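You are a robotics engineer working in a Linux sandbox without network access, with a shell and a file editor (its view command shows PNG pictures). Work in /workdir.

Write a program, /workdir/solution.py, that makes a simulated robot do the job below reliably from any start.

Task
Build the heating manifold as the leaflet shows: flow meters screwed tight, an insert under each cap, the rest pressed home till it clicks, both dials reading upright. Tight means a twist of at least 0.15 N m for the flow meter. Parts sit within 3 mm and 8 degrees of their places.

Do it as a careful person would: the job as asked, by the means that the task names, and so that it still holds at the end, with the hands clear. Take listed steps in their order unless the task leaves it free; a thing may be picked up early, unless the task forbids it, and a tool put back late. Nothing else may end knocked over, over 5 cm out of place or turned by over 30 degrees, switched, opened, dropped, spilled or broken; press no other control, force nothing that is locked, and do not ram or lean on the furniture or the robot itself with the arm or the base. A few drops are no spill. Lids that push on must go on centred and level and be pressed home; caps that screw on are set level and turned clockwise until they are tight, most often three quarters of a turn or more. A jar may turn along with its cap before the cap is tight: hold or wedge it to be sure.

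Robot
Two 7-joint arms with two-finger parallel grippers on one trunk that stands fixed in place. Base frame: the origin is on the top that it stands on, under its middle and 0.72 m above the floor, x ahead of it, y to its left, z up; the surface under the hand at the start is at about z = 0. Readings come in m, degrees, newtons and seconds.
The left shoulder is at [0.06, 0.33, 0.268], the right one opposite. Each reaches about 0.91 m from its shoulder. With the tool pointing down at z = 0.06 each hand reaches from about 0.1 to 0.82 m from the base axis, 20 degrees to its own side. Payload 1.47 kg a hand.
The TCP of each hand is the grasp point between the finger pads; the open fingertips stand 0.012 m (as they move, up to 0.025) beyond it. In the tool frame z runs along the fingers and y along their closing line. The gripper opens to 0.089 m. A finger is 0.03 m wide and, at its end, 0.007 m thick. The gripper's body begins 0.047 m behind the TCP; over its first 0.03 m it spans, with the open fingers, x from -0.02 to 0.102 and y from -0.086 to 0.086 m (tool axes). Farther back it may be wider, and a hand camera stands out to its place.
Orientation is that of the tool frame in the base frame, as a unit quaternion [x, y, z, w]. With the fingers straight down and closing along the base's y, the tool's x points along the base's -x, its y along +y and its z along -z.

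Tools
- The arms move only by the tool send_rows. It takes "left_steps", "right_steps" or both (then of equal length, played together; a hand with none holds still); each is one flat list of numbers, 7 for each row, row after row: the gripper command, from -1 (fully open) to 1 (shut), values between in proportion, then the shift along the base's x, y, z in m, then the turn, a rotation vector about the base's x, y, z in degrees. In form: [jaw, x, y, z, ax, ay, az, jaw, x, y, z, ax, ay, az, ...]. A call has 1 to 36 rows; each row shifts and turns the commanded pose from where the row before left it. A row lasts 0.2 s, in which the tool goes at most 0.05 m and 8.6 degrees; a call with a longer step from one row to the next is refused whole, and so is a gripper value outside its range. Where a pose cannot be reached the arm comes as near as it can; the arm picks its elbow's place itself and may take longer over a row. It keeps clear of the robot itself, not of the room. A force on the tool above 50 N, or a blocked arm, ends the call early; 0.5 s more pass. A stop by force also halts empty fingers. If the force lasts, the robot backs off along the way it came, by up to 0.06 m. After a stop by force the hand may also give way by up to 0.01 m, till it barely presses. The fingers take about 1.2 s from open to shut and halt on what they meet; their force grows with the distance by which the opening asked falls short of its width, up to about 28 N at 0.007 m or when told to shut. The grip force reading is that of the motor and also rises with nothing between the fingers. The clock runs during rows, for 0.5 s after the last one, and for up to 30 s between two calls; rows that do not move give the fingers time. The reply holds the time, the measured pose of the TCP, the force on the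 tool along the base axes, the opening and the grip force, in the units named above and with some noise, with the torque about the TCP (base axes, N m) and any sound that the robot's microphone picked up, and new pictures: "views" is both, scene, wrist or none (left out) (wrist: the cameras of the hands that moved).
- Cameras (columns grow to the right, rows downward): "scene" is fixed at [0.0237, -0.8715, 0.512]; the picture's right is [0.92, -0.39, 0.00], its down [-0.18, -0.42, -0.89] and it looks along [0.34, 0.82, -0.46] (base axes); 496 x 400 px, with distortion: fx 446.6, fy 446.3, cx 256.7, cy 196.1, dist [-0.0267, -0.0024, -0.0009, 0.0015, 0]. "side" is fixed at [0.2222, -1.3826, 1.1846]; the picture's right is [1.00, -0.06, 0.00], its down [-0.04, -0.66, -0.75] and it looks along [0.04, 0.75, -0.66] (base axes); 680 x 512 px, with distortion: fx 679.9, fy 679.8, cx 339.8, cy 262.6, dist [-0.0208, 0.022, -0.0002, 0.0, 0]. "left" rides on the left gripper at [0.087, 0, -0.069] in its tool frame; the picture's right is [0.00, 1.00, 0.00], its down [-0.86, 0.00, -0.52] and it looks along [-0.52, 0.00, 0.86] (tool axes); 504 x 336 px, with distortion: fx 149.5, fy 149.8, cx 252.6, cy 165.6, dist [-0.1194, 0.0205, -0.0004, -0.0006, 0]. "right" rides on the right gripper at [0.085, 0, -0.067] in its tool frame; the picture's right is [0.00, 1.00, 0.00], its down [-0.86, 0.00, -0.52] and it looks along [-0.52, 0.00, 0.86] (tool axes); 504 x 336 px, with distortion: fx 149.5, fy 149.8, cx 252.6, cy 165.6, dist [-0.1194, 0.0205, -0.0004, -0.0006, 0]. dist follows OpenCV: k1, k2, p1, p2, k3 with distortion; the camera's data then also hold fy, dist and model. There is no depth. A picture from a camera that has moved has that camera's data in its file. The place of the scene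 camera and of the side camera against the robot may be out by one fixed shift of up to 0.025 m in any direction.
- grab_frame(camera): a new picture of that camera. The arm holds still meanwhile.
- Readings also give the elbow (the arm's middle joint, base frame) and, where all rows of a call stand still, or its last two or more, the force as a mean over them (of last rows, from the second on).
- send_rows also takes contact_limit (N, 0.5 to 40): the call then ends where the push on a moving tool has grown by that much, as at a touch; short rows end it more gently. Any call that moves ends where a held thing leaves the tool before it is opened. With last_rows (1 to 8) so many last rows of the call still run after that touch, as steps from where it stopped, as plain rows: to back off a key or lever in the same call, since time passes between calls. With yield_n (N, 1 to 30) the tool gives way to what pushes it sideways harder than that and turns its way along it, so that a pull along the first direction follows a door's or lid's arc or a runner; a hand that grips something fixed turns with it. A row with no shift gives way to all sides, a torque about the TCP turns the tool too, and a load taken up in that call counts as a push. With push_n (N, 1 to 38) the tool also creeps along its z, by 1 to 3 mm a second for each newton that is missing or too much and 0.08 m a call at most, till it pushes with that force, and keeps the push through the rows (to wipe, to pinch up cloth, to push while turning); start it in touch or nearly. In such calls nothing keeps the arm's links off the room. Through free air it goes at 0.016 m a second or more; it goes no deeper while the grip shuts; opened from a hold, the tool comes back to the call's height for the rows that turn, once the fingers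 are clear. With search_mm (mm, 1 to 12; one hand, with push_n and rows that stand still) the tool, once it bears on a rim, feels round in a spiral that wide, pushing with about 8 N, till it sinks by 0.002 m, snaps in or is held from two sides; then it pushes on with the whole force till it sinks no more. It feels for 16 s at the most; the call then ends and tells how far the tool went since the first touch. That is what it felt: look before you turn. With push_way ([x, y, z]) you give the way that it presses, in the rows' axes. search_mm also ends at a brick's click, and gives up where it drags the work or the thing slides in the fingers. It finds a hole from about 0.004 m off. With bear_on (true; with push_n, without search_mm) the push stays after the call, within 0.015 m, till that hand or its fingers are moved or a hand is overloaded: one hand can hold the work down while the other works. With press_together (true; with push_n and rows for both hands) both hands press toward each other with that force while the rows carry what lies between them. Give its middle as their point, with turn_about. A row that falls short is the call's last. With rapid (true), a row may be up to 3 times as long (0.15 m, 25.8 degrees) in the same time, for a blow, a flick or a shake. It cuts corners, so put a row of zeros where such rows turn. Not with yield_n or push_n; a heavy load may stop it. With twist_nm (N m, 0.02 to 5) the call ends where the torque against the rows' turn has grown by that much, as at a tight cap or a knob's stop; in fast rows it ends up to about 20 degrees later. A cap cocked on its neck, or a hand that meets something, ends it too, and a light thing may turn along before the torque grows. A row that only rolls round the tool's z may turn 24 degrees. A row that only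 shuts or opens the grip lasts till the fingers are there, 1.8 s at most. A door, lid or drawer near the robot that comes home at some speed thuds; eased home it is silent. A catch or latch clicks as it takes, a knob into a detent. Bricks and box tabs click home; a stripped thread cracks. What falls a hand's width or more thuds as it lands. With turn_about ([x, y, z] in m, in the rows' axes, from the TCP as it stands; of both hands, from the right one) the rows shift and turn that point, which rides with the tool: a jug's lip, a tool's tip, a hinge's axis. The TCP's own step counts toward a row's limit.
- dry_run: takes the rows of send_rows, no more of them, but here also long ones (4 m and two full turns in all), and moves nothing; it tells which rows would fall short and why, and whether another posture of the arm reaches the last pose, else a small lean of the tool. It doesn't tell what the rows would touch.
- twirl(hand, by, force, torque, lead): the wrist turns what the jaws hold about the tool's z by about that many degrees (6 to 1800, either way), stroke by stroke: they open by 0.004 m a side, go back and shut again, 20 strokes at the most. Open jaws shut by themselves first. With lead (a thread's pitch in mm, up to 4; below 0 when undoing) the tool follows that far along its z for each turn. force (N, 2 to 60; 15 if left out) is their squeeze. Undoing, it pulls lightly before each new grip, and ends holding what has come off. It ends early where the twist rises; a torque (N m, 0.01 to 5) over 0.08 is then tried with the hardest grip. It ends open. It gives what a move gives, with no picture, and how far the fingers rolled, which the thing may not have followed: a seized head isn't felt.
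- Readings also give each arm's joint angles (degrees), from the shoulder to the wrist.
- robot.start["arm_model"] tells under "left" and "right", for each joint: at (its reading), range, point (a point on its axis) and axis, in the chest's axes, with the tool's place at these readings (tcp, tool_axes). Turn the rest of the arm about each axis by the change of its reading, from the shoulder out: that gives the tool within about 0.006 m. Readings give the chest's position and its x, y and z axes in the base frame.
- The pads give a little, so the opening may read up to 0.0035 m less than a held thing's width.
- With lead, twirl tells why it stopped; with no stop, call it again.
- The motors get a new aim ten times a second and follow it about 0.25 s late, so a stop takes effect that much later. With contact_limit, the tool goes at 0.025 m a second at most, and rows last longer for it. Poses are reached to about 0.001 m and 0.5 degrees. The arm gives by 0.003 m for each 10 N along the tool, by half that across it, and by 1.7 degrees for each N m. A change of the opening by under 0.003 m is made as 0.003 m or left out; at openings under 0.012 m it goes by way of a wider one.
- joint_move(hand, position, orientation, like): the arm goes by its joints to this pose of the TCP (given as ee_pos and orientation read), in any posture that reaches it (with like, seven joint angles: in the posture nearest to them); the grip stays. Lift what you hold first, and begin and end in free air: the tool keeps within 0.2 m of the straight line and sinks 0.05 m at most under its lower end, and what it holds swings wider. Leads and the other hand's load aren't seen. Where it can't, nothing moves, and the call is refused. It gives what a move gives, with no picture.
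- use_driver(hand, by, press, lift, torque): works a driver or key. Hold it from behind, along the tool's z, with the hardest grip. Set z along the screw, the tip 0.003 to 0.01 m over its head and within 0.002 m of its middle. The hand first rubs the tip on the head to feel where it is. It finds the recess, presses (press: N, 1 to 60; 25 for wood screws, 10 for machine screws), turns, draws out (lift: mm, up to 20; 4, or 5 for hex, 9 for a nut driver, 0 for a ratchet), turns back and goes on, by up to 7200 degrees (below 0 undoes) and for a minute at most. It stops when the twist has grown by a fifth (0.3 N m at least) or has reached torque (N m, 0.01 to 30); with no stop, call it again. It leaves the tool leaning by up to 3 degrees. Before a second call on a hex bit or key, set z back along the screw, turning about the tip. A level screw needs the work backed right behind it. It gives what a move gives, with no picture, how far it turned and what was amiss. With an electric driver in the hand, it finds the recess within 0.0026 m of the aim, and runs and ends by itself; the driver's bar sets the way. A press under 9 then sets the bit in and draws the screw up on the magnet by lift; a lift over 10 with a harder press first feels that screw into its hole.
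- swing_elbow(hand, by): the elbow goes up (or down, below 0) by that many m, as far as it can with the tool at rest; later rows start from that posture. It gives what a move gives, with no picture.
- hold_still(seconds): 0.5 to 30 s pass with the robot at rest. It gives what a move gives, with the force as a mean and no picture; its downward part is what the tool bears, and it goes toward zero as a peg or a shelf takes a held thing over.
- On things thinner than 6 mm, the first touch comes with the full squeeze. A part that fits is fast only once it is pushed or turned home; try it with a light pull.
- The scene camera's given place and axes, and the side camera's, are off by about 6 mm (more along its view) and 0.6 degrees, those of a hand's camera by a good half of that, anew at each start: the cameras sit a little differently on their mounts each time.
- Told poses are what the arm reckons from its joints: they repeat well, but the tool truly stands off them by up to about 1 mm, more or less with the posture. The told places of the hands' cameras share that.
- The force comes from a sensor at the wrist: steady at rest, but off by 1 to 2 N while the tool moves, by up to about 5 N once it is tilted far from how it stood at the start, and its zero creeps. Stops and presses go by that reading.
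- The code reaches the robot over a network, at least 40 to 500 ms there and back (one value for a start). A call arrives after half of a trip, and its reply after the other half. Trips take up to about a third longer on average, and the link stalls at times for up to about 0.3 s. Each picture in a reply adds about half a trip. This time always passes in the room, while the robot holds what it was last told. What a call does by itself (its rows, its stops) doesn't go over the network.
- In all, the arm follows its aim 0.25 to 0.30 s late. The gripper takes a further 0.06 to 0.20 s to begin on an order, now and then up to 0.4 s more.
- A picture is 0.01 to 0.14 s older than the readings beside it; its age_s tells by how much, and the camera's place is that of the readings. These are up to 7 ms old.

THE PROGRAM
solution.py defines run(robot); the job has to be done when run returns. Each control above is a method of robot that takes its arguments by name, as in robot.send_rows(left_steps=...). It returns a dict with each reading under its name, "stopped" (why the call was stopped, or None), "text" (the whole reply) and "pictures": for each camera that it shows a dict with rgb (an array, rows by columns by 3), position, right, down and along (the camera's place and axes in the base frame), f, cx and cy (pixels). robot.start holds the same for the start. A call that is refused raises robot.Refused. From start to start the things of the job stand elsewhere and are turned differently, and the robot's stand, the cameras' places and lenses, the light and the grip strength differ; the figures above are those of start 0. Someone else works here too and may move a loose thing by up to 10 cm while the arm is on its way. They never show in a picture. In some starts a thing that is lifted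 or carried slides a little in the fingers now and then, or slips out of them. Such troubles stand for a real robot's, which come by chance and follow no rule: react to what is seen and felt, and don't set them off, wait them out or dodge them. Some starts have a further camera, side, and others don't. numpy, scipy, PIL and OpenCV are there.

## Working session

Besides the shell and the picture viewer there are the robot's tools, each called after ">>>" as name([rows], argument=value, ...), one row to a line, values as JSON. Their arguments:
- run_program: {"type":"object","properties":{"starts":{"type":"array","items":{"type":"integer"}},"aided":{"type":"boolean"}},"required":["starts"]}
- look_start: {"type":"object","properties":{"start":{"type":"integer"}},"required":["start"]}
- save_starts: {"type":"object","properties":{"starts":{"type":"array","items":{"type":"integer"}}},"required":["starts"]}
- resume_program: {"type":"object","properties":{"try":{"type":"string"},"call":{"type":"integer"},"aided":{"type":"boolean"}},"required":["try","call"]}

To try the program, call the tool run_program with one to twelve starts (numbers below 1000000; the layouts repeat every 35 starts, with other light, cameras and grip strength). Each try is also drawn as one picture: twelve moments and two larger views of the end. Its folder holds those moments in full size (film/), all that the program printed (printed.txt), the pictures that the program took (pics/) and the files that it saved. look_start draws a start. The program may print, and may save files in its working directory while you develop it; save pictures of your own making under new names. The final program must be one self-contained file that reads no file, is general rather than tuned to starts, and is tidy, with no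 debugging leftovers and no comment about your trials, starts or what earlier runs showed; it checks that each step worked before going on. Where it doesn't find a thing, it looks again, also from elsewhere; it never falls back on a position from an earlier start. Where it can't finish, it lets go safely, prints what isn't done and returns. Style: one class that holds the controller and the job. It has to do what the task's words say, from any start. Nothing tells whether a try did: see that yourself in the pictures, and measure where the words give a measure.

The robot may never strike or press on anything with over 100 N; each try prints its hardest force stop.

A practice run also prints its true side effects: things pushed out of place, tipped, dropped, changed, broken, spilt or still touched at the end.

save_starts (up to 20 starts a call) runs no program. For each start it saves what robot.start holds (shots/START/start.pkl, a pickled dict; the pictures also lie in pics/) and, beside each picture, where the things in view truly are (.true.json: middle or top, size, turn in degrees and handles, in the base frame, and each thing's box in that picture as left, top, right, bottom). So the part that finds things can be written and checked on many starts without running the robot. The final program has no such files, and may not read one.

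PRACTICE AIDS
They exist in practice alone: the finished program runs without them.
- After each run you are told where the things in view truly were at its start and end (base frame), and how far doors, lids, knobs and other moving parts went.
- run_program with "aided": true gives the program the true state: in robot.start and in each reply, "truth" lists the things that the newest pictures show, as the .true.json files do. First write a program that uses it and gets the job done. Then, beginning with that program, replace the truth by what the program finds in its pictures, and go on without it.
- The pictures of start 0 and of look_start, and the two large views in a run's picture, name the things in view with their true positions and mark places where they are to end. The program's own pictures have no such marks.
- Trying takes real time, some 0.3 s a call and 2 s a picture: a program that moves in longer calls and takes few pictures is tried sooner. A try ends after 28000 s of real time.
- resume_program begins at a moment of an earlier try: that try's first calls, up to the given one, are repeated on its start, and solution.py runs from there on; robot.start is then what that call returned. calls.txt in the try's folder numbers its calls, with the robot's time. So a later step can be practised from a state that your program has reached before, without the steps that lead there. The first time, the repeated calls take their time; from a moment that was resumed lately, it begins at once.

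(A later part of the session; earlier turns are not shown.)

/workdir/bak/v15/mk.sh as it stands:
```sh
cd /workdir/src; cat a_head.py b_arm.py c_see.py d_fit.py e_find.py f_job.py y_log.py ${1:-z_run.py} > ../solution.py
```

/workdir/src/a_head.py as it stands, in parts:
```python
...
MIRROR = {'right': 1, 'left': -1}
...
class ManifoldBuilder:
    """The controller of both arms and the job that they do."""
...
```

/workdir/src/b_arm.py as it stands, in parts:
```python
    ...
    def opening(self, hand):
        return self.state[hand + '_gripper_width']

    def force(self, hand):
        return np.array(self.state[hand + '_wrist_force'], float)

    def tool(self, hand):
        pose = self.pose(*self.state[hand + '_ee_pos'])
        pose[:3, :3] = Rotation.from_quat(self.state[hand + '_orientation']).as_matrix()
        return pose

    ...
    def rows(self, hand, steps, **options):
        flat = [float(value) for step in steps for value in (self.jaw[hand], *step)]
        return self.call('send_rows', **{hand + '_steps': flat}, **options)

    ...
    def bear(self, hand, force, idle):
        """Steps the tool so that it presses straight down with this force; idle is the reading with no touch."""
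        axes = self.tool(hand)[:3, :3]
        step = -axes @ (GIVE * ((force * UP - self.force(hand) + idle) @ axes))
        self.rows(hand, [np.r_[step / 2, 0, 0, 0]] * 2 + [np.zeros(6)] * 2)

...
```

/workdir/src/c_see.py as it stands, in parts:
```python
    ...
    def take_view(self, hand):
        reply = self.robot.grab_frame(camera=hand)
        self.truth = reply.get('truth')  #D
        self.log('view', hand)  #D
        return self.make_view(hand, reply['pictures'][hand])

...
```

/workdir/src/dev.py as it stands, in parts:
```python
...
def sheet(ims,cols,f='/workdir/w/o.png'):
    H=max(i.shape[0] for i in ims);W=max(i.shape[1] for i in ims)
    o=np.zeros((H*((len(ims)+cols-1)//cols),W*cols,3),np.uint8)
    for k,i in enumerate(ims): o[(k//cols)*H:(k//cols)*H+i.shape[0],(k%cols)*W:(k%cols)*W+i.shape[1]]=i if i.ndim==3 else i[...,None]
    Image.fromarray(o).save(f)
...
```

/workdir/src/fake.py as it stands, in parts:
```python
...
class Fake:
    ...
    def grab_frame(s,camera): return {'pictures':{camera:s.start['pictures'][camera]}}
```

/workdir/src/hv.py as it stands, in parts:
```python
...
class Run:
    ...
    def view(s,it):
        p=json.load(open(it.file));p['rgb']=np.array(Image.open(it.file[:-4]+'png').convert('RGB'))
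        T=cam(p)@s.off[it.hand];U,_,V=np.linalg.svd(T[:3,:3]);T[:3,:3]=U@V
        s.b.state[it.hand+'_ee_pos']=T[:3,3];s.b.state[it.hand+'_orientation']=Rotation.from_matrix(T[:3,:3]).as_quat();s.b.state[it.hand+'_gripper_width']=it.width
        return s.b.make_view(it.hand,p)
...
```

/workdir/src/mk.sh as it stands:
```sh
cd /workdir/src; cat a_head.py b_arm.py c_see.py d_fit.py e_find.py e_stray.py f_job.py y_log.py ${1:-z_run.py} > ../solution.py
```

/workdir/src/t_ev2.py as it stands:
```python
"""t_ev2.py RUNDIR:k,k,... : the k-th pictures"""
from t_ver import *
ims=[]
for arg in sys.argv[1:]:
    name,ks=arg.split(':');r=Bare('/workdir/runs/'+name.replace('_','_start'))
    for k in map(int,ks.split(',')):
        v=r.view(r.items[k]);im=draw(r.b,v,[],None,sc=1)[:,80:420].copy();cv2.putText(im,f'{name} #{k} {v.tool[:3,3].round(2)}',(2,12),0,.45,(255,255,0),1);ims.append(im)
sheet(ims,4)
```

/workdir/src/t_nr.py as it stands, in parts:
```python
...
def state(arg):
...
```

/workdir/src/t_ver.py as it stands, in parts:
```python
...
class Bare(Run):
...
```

View /workdir/w/v42.png

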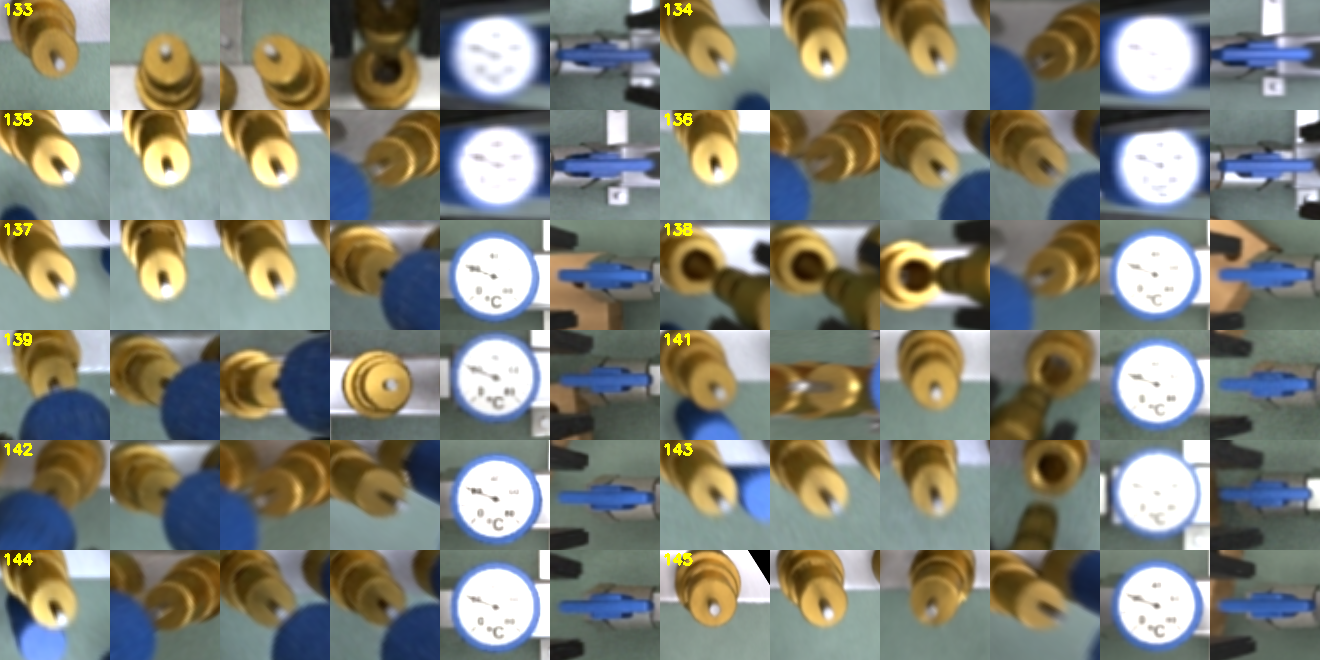

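```bash
cd /workdir/src; python t_ev2.py 042_136:65,66,67,68,69,71,72,74,75,76,77,78; cp ../w/o.png ../w/e136.png
```

```text
(no output)
```

View /workdir/w/e136.png

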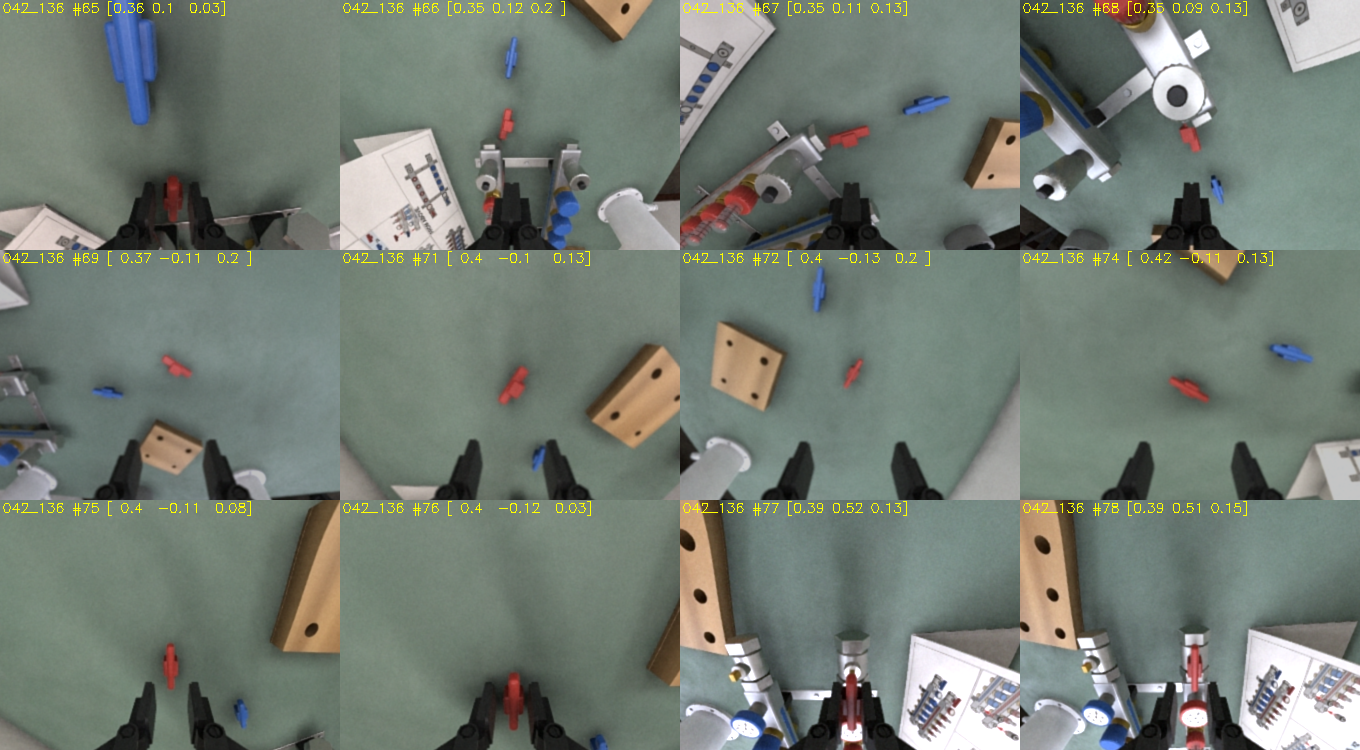

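```bash
cd /workdir/src; python t_ev2.py 042_138:9,10,12,15,18,20,21,23,26,28,53,55,77,78,79,81,84,87,90,93,96,99,102,104; cp ../w/o.png ../w/e138.png; grep -n "" ../runs/042_start136/calls.txt | sed -n '340,400p' | cut -c1-220
```

```text
340:340 936.8 s joint_move
341:341 937.0 s grab_frame
342:342 941.2 s send_rows
343:343 941.4 s grab_frame
344:344 943.0 s send_rows
345:345 945.0 s send_rows
346:346 946.4 s joint_move
347:347 946.5 s grab_frame
348:348 949.0 s joint_move
349:349 949.2 s grab_frame
350:350 952.1 s joint_move
351:351 952.3 s grab_frame
352:352 960.1 s joint_move
353:353 961.6 s send_rows
354:354 964.5 s joint_move
355:355 968.0 s send_rows
356:356 970.0 s send_rows
357:357 972.3 s send_rows
358:358 974.6 s joint_move
359:359 976.9 s send_rows
360:360 977.8 s send_rows
361:361 979.9 s send_rows
362:362 981.2 s send_rows
363:363 982.5 s send_rows
364:364 983.8 s joint_move
365:365 984.0 s grab_frame
366:366 985.6 s joint_move
367:367 985.7 s grab_frame
368:368 988.6 s joint_move
369:369 988.8 s grab_frame
370:370 991.6 s send_rows
371:371 998.1 s joint_move
372:372 1001.4 s send_rows
373:373 1003.4 s send_rows
374:374 1005.1 s send_rows
375:375 1007.3 s joint_move
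376:376 1009.1 s joint_move
377:377 1010.3 s joint_move
378:378 1011.8 s send_rows
379:379 1012.7 s send_rows
380:380 1014.8 s send_rows
381:381 1016.0 s send_rows
382:382 1017.4 s send_rows
383:383 1018.5 s joint_move
384:384 1020.3 s joint_move
385:385 1020.5 s grab_frame
386:386 1022.1 s joint_move
387:387 1022.2 s grab_frame
388:388 1025.1 s joint_move
389:389 1025.2 s grab_frame
390:390 1031.5 s joint_move
391:391 1033.0 s send_rows
392:392 1035.8 s joint_move
393:393 1036.0 s grab_frame
394:394 1039.7 s send_rows
395:395 1040.6 s send_rows
396:396 1040.8 s grab_frame
397:397 1042.2 s send_rows
398:398 1043.9 s send_rows
399:399 1047.1 s joint_move
400:400 1049.3 s joint_move
```

View /workdir/w/e138.png

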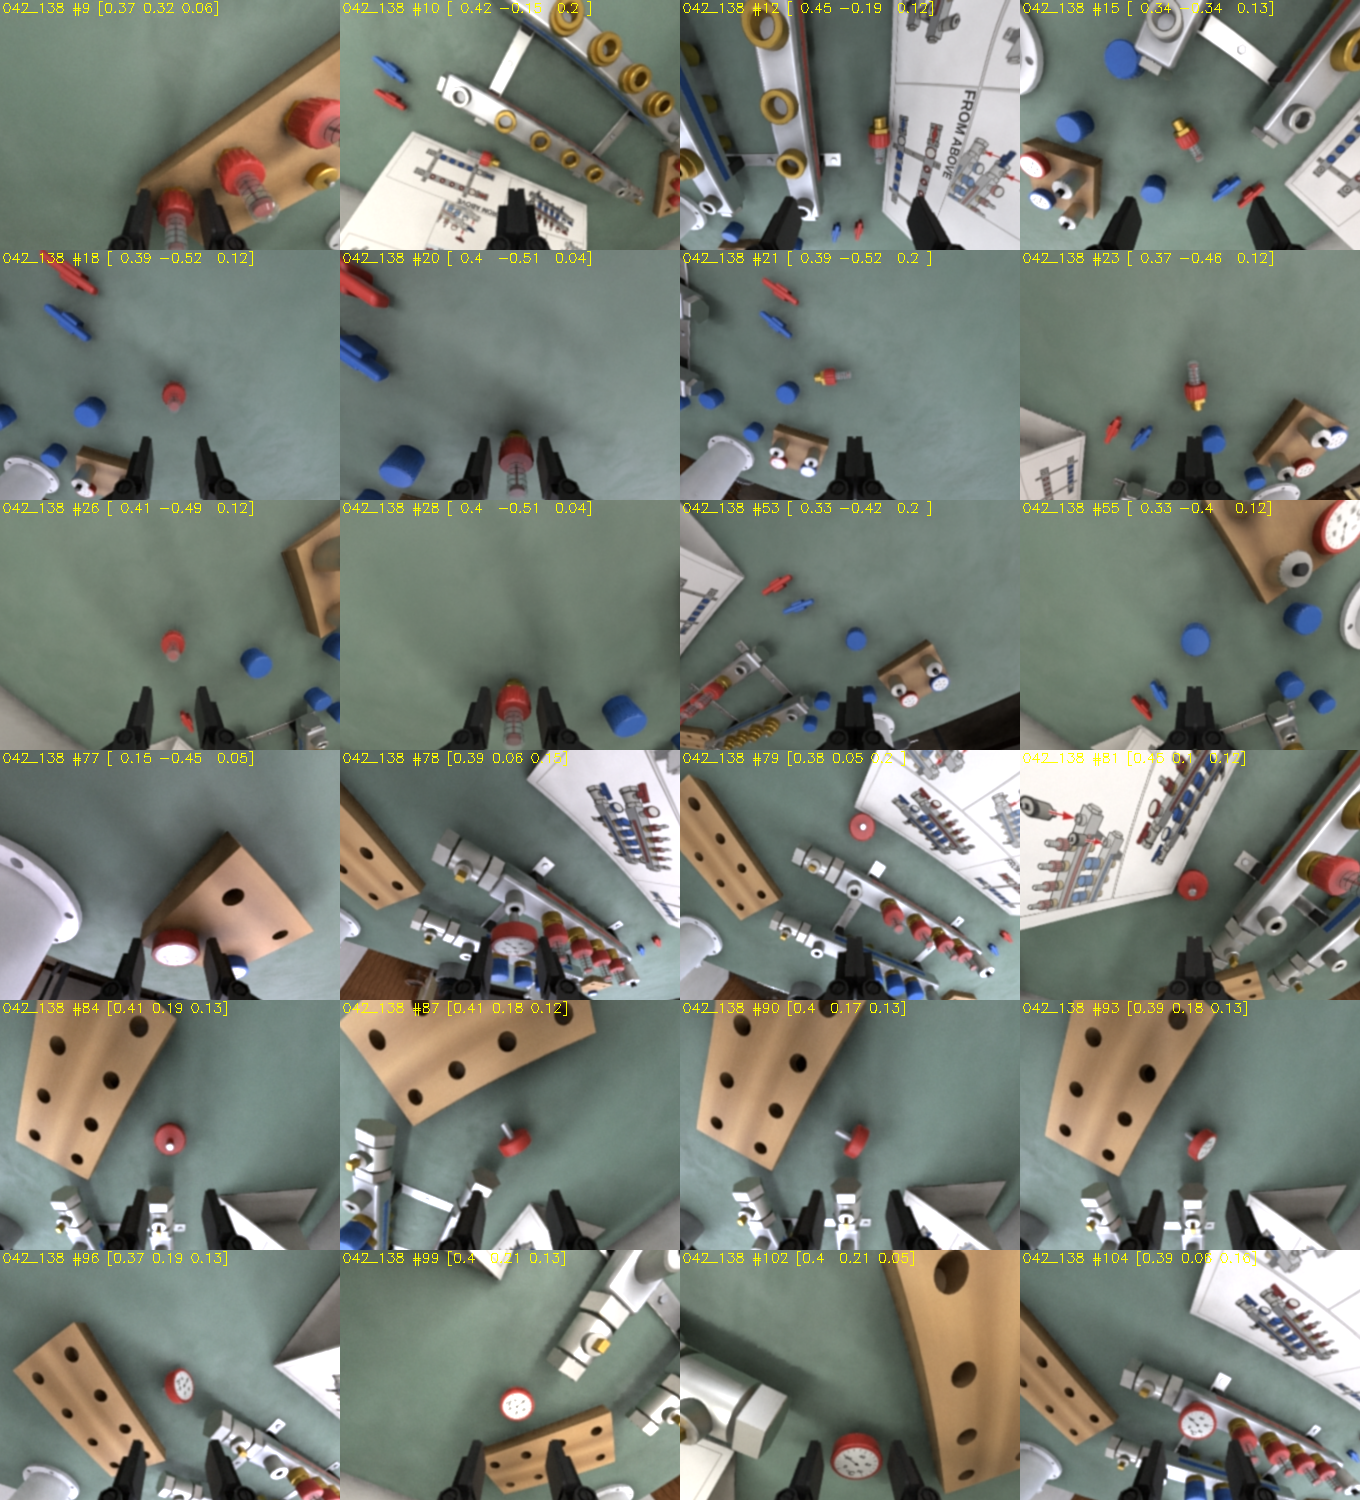

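```bash
cd /workdir/src; python - <<'E'
from t_ver import *
r=Bare('/workdir/runs/042_start138')
ims=[]
for k in (76,77,78,103):
    v=r.view(r.items[k]);im=np.clip(v.rgb*1.3,0,255).astype(np.uint8)[110:290,160:345];im=cv2.resize(im,None,fx=3,fy=3,interpolation=cv2.INTER_CUBIC)
    print(k,v.tool.round(3));ims.append(im)
sheet(ims,2)
E
cp ../w/o.png ../w/d138.png; awk '/grab_frame/{k++} k==79' ../runs/042_start138/calls.txt | head -24; python t_ev2.py 042_137:9,10,11,12,27,28,30,33 042_139:21,22,24,27,30,32 042_142:46,47,49,51,53,54,55,56,57,58; cp ../w/o.png ../w/e137.png
```

```text
76 [[ 0.683  0.707 -0.183  0.146]
 [ 0.684 -0.707 -0.178 -0.452]
 [-0.255 -0.003 -0.967  0.11 ]
 [ 0.     0.     0.     1.   ]]
77 [[ 0.682  0.707 -0.186  0.147]
 [ 0.682 -0.707 -0.186 -0.453]
 [-0.263 -0.    -0.965  0.055]
 [ 0.     0.     0.     1.   ]]
78 [[ 0.78   0.588 -0.213  0.392]
 [ 0.567 -0.809 -0.158  0.057]
 [-0.265  0.002 -0.964  0.154]
 [ 0.     0.     0.     1.   ]]
103 [[ 0.902  0.431 -0.002  0.387]
 [ 0.431 -0.902 -0.006  0.053]
 [-0.004  0.005 -1.     0.152]
 [ 0.     0.     0.     1.   ]]
403 1144.6 s grab_frame
404 1146.8 s send_rows
405 1147.8 s send_rows
406 1149.8 s send_rows
407 1156.7 s send_rows
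408 1158.3 s send_rows
409 1160.0 s send_rows
410 1161.6 s send_rows
411 1163.3 s send_rows
412 1164.9 s send_rows
413 1166.6 s send_rows
414 1168.2 s send_rows
415 1169.9 s send_rows
416 1171.5 s send_rows
417 1173.2 s send_rows
418 1174.7 s send_rows
419 1175.7 s send_rows
420 1177.6 s send_rows
421 1178.6 s send_rows
422 1180.1 s send_rows
423 1181.5 s joint_move
```

View /workdir/w/d138.png

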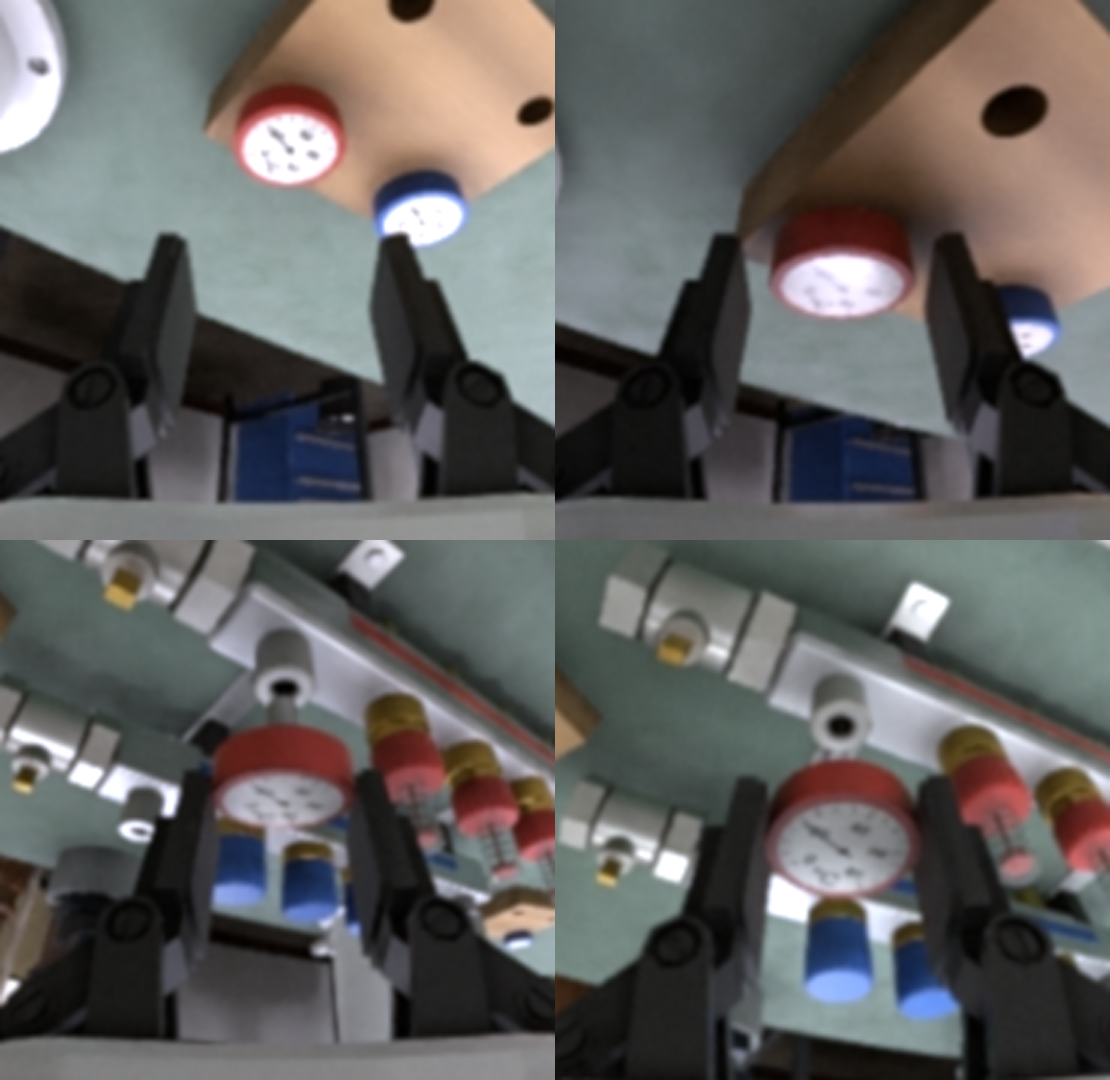

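View /workdir/w/e137.png

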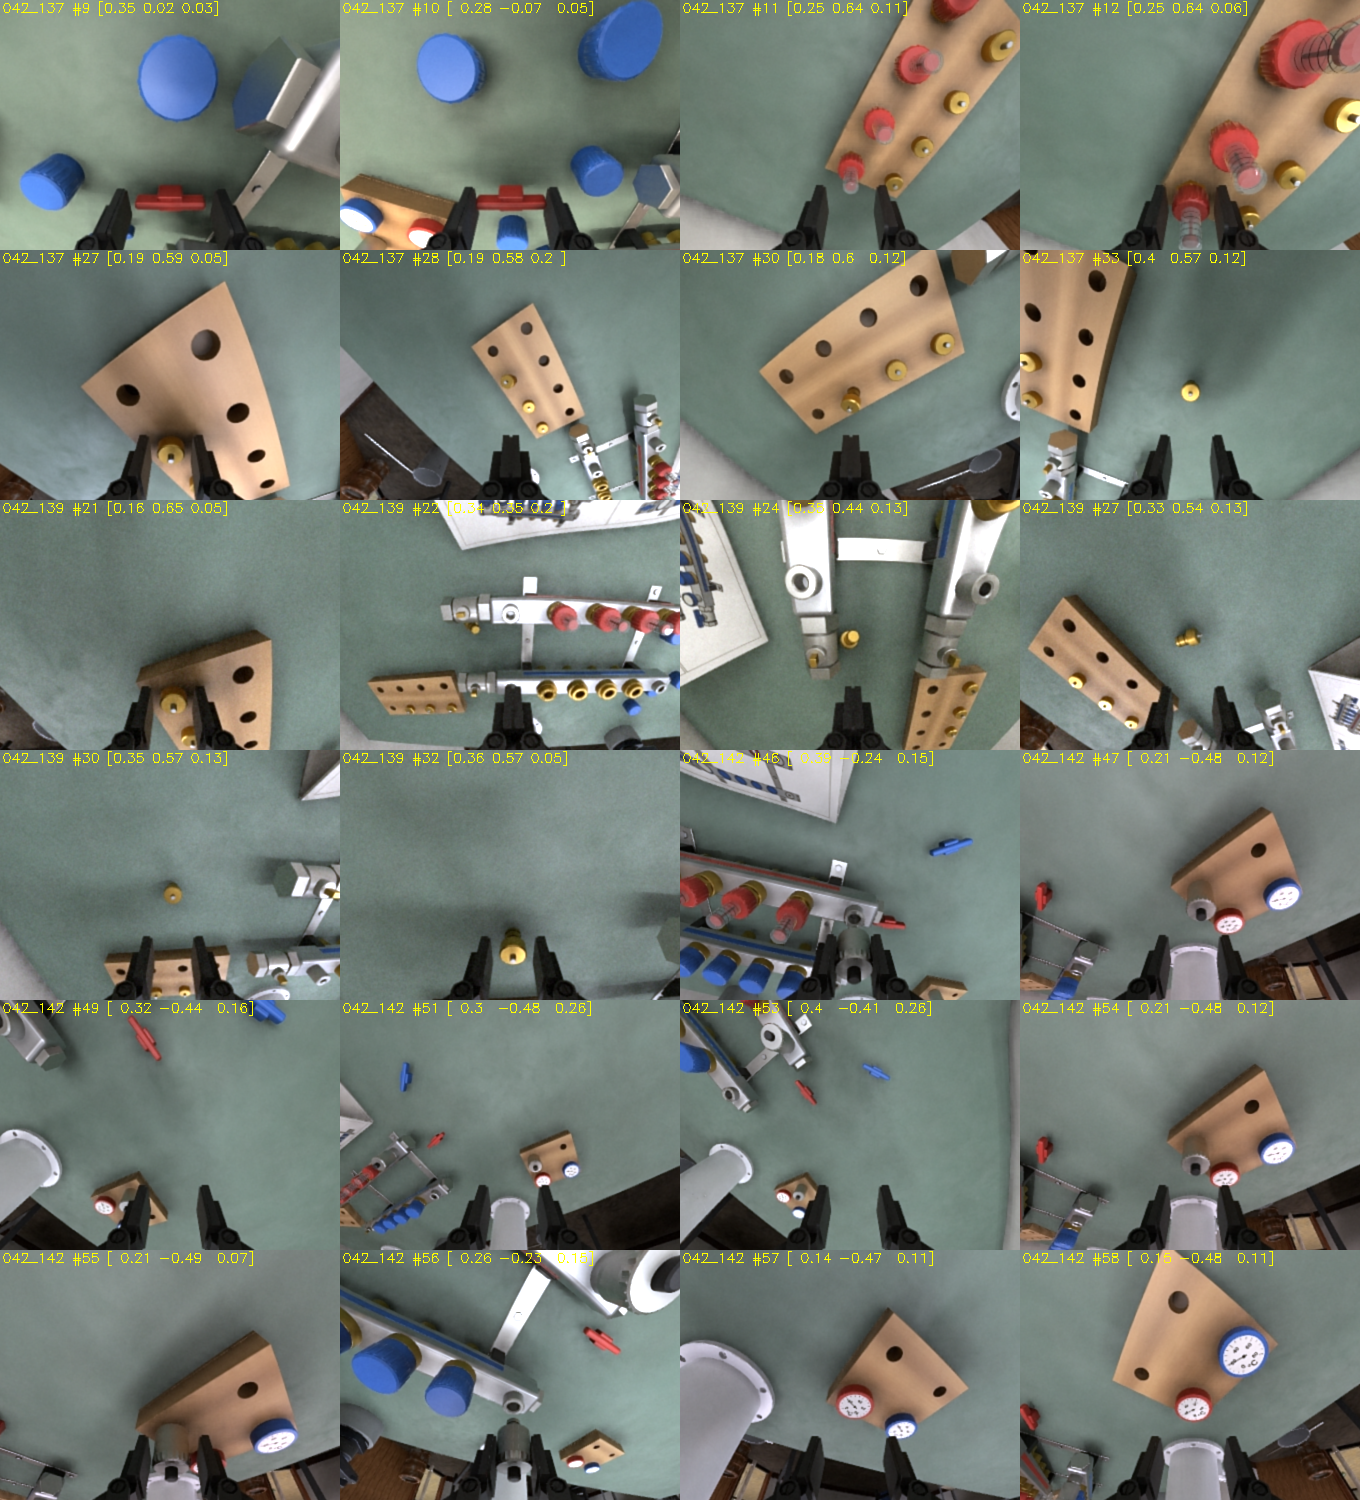

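```bash
cd /workdir/src; cp ../solution.py ../bak/final_5aa82.py; sh mk.sh
```

```text
(no output)
```

>>> run_program(starts=[138], aided=true)

```text
start 138: the program ran to its end; ended at 1138 s after 417 calls; force stops 0; side effects: none; picture: runs/043_start138/film.png
truly, at the start (base frame, m): valve insert middle [0.326, 0.357, 0.024], turned -125.0 degrees; valve insert middle [0.295, 0.312, 0.024], turned -125.0 degrees; valve insert middle [0.263, 0.268, 0.024], turned -125.0 degrees; valve insert middle [0.231, 0.223, 0.024], turned -125.0 degrees; flow meter middle [0.375, 0.322, 0.044], turned -125.0 degrees; blue valve cap middle [0.184, -0.38, 0.015], turned -60.0 degrees; flow meter middle [0.343, 0.278, 0.044], turned -125.0 degrees; blue valve cap middle [0.222, -0.278, 0.015], turned -64.0 degrees; flow meter middle [0.311, 0.233, 0.044], turned -125.0 degrees; blue valve cap middle [0.316, -0.422, 0.015], turned -104.0 degrees; flow meter middle [0.28, 0.188, 0.044], turned -125.0 degrees; blue valve cap middle [0.17, -0.199, 0.015], turned -99.0 degrees; air vent middle [0.205, -0.449, 0.043], turned -81.0 degrees; red thermometer middle [0.144, -0.459, 0.023], turned -81.0 degrees; red handle middle [0.461, -0.358, 0.01], turned -96.0 degrees; air vent middle [0.216, -0.521, 0.043], turned -81.0 degrees
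truly, at the end (base frame, m): valve insert middle [0.258, -0.175, 0.083], turned 160.0 degrees; valve insert middle [0.258, -0.12, 0.083], turned 176.0 degrees; valve insert middle [0.258, -0.065, 0.083], turned -170.0 degrees; valve insert middle [0.258, -0.01, 0.083], turned -156.0 degrees; flow meter middle [0.388, -0.175, 0.097], turned -168.0 degrees; blue valve cap middle [0.258, -0.01, 0.09], turned 17.0 degrees; flow meter middle [0.388, -0.12, 0.097], turned -145.0 degrees; blue valve cap middle [0.258, -0.175, 0.09], turned -49.0 degrees; flow meter middle [0.388, -0.065, 0.097], turned -168.0 degrees; blue valve cap middle [0.258, -0.065, 0.09], turned -29.0 degrees; flow meter middle [0.388, -0.01, 0.097], turned -137.0 degrees; blue valve cap middle [0.258, -0.12, 0.09], turned -84.0 degrees; air vent middle [0.258, -0.238, 0.094], turned -22.0 degrees; red thermometer middle [0.388, 0.052, 0.082], turned -90.0 degrees; red handle middle [0.388, 0.115, 0.081], turned -90.0 degrees; air vent middle [0.388, -0.238, 0.094], turned -21.0 degrees
```

```bash
cd /workdir/src; cat z_res.py; cat z_test.py; grep -n "thermometer" ../runs/043_start138/log.txt | head -30 | cut -c1-200; sed -n 395,404p ../runs/042_start138/calls.txt
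```

```text
def run(robot):
    robot.start['pictures']={h:robot.grab_frame(camera=h)['pictures'][h] for h in MIRROR}
    b=ManifoldBuilder(robot);b.manifold=np.array([[1.0, -0.000522, 0.0, 0.323221], [0.000522, 1.0, 0.0, -0.042496], [0.0, 0.0, 1.0, 0.0], [0.0, 0.0, 0.0, 1.0]]);b.mount={'left':np.array([-0.000127, 0.000828, -0.001763, -0.000676, -5.6e-05, 0.003427]),'right':np.array([-0.003867, -0.000427, 0.00318, -0.001537, -0.001465, 0.000875])}
    b.leaflet=np.array([[0.997564, 0.069756, 0.0, 0.52], [-0.069756, 0.997564, 0.0, -0.09], [0.0, 0.0, 1.0, 0.0], [0.0, 0.0, 0.0, 1.0]]);b.left_edge=0.6250000000000013;b.blocks=[(0.255892, 0.373176, 17.525568, 0.056956, 0.107948, 0.0, 0.024), (0.206385, -0.458077, 78.690071, 0.065542, 0.056128, 0.0, 0.024)]
    for job in b.jobs: job.seat=b.manifold@job.seat
    for j in b.jobs[:DONE]:
        j.done=j.placed=True;b.parts.append(Record(kind=j.kind,colour=j.colour,shape=b.shape(j.kind,j.colour),pose=j.seat,fitted=True,astray=False,tilt=0,failures=[]))
    b.active=min(MIRROR,key=lambda h:-np.abs(b.joints(h)-PARKED).max());b.fallen=np.array([0.3,0.0,0])
    note=b.note_bench;b.note_bench=lambda v:None
    job=b.jobs[DONE];b.notice(b.view_of(np.array([0.28,0.33,0]),0.2));b.notice(b.view_of(np.array([0.28,-0.33,0]),0.2));n=len(b.loose(job));b.recover(job)
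    print('loose',n,len(b.loose(job)));print(b.carry_out(job) if len(b.loose(job))>n else 'no');b.park(b.active)
DONE=4

def run(robot):
    b=ManifoldBuilder(robot)
    b.manifold=b.pose(0.3232,0.3075);b.active='left';b.left_edge=0.75
    goal=np.array([-10.3,-19,0,151.9,0.3,47,-55.5])
    real=robot.joint_move
    orig=b.call
    def call(control,**a):
        try:
            r=orig(control,**a);print('ok',np.round(a['like']),b.joints('left').round());return r
        except robot.Refused as e:
            print('REFUSED',np.round(a['like']),str(e)[:300]);raise
    b.call=call
    for i in range(3): print(b.travel('left',goal))
21:40.1 new thermometer red [ 0.144  -0.4582  0.006 ] 0.89 84
22:40.1 new thermometer blue [ 0.1546 -0.5304  0.006 ] 0.81 73
539:951.3 JOB thermometer red
540:951.3 plan right thermometer [ 0.1432 -0.4569  0.006 ] (0.04, 135, -15, 0) 140 [-13.5 -59.2 -44.2 170.6 -34.7  79.9  22.5]
546:957.0 truth hover red thermometer err [-1.1  2.2  0. ] yaw -80.0 -81.0 tilt 0
551:962.8 truth low red thermometer err [-1.5  2.3  0. ] yaw -81.0 -81.0 tilt 0
554:967.1 place thermometer [0.3876 0.0531 0.065 ] 6 [ 43.2  10.4   0.  118.2  20.7  51.8  84. ]
559:973.9 truth held red thermometer err [-2.   1.7 -0.2] yaw -89.9 -90.0 tilt 0
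577:993.6 truth fitted red thermometer err [-0.4  1.1  0. ] yaw -90.0 -90.0 tilt 0
580:993.6 JOB thermometer blue
581:993.6 plan right thermometer [ 0.1542 -0.5284  0.006 ] (0.04, 120, -15, 0) 75 [-63.7 -26.3   0.  161.3  -1.1  60.   -3. ]
587:1002.7 truth hover red thermometer err [-233.8 -579.8  -59. ] yaw -79.0 -90.0 tilt 0
593:1009.5 truth low red thermometer err [-234.2 -579.6  -59. ] yaw -81.0 -90.0 tilt 0
596:1013.8 place thermometer [0.2576 0.0531 0.065 ] 7 [ 57.9  -7.2   0.  141.   22.1  39.1 111. ]
600:1018.6 truth held red thermometer err [-130.8    1.1   39.9] yaw -90.1 -90.0 tilt 0
618:1042.0 truth fitted red thermometer err [-130.4    1.1    0. ] yaw -90.0 -90.0 tilt 0
395 1124.3 s grab_frame
396 1126.2 s send_rows
397 1128.0 s send_rows
398 1130.1 s joint_move
399 1134.9 s joint_move
400 1137.2 s joint_move
401 1141.0 s joint_move
402 1144.3 s joint_move
403 1144.6 s grab_frame
404 1146.8 s send_rows
```

```bash
cd /workdir/src; cat > z_dial.py <<'E'

def run(robot):
    robot.start['pictures']={h:robot.grab_frame(camera=h)['pictures'][h] for h in MIRROR}
    b=ManifoldBuilder(robot);hand='right';b.active=hand
    def show(tag):
        b.take_view(hand);print(tag,b.tool(hand)[:3,3].round(4),b.force(hand),b.opening(hand),b.state.get('right_torque'),[(t['name'],t['centre'],t['yaw'],t['tilt']) for t in b.truth or [] if 'thermo' in t['name']])
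    b.jaw[hand]=1
    show('start');idle=np.zeros(3)
    r=b.rows(hand,np.zeros((2,6)),push_n=10,search_mm=4,push_way=[0,0,-1]);print(r['text'][-700:]);show('searched')
    for f in (12,18,24,30,36):
        b.bear(hand,f,idle);show(f)
E
sh mk.sh z_dial.py
```

```text
(no output)
```

>>> resume_program(try="042_start138", call=406, aided=true)

```text
start 138: the program ran to its end; ended at 1163 s after 15 calls; force stops 0; side effects: manifold dial red is still touched; picture: runs/044_start138/film.png
truly, at the start (base frame, m): valve insert middle [0.326, 0.357, 0.024], turned -125.0 degrees; valve insert middle [0.295, 0.312, 0.024], turned -125.0 degrees; valve insert middle [0.263, 0.268, 0.024], turned -125.0 degrees; valve insert middle [0.231, 0.223, 0.024], turned -125.0 degrees; flow meter middle [0.375, 0.322, 0.044], turned -125.0 degrees; blue valve cap middle [0.184, -0.38, 0.015], turned -60.0 degrees; flow meter middle [0.343, 0.278, 0.044], turned -125.0 degrees; blue valve cap middle [0.222, -0.278, 0.015], turned -64.0 degrees; flow meter middle [0.311, 0.233, 0.044], turned -125.0 degrees; blue valve cap middle [0.316, -0.422, 0.015], turned -104.0 degrees; flow meter middle [0.28, 0.188, 0.044], turned -125.0 degrees; blue valve cap middle [0.17, -0.199, 0.015], turned -99.0 degrees; air vent middle [0.205, -0.449, 0.043], turned -81.0 degrees; red thermometer middle [0.144, -0.459, 0.023], turned -81.0 degrees; red handle middle [0.461, -0.358, 0.01], turned -96.0 degrees; air vent middle [0.216, -0.521, 0.043], turned -81.0 degrees
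truly, at the end (base frame, m): valve insert middle [0.258, -0.01, 0.083], turned -139.0 degrees; valve insert middle [0.258, -0.065, 0.083], turned -121.0 degrees; valve insert middle [0.258, -0.12, 0.083], turned -154.0 degrees; valve insert middle [0.258, -0.175, 0.083], turned -155.0 degrees; flow meter middle [0.388, -0.175, 0.097], turned 66.0 degrees; blue valve cap middle [0.254, 0.005, 0.097], turned 8.0 degrees; flow meter middle [0.388, -0.01, 0.097], turned -138.0 degrees; blue valve cap middle [0.258, -0.12, 0.091], turned -49.0 degrees; flow meter middle [0.388, -0.065, 0.097], turned -153.0 degrees; blue valve cap middle [0.258, -0.175, 0.091], turned -34.0 degrees; flow meter middle [0.388, -0.12, 0.097], turned -138.0 degrees; blue valve cap middle [0.258, -0.065, 0.09], turned -84.0 degrees; air vent middle [0.258, -0.238, 0.094], turned -24.0 degrees; red thermometer middle [0.398, 0.065, 0.082], turned -94.0 degrees; red handle middle [0.461, -0.358, 0.01], turned -96.0 degrees; air vent middle [0.388, -0.238, 0.094], turned -19.0 degrees
start [0.3922 0.0557 0.1403] [ 0.7 -0.4  0.5] 0.0392 [0.05, 0.1, -0.02] [('red thermometer', [0.395, 0.057, 0.102], -94.0, 8)]
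e_pos: [0.3957, 0.0627, 0.1214]
right_orientation: [0.959, 0.258, -0.116, 0.027]
right_wrist_force: [1.2, 0.1, 1.0]
right_mean force: [0.73, -0.94, 6.57]
right_torque: [0.07, 0.12, -0.03]
right_gripper_width: 0.0392
right_grasp_force: 28.2
right_joint angles: [45.8, 25.3, 2.0, 99.7, 4.0, 68.1, 15.7]
right_elbow: [0.1792, -0.205, 0.5109]
right joints allow a turn about the tool's z of: [170.0, -230.0]
the right tool went since the first touch: [0.0032, 0.0069, -0.0192]
chest position: [-0.0, 0.0002, 0.268]
chest axes: [[1.0, 0.0, 0.0], [0.0, 1.0, 0.0], [0.0, 0.0, 1.0]]
stopped in row 2 (right hand): it sank and bears again, or is held from two sides; the commanded pose is now the measured one
searched [0.3957 0.0627 0.1214] [1.2 0.1 1. ] 0.0392 [0.07, 0.12, -0.03] [('red thermometer', [0.397, 0.064, 0.083], -94.0, 4)]
12 [0.3958 0.0628 0.1213] [-0.6 -2.2  5.8] 0.0392 [-0.03, 0.26, -0.02] [('red thermometer', [0.397, 0.064, 0.083], -94.0, 4)]
18 [0.3965 0.0631 0.1201] [ 0.3 -0.6  8.1] 0.0392 [-0.11, 0.25, -0.02] [('red thermometer', [0.397, 0.064, 0.082], -94.0, 1)]
24 [0.3966 0.0634 0.1197] [-1.8 -3.5 17.3] 0.0392 [-0.23, 0.16, -0.07] [('red thermometer', [0.397, 0.064, 0.082], -94.0, 0)]
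30 [0.3968 0.0637 0.1197] [-1.2 -2.4 22.5] 0.0392 [-0.16, 0.14, -0.06] [('red thermometer', [0.398, 0.064, 0.082], -94.0, 1)]
36 [0.3979 0.0645 0.1186] [-0.5 -1.  25.2] 0.0392 [-0.1, 0.08, -0.06] [('red thermometer', [0.398, 0.065, 0.082], -94.0, 4)]
```

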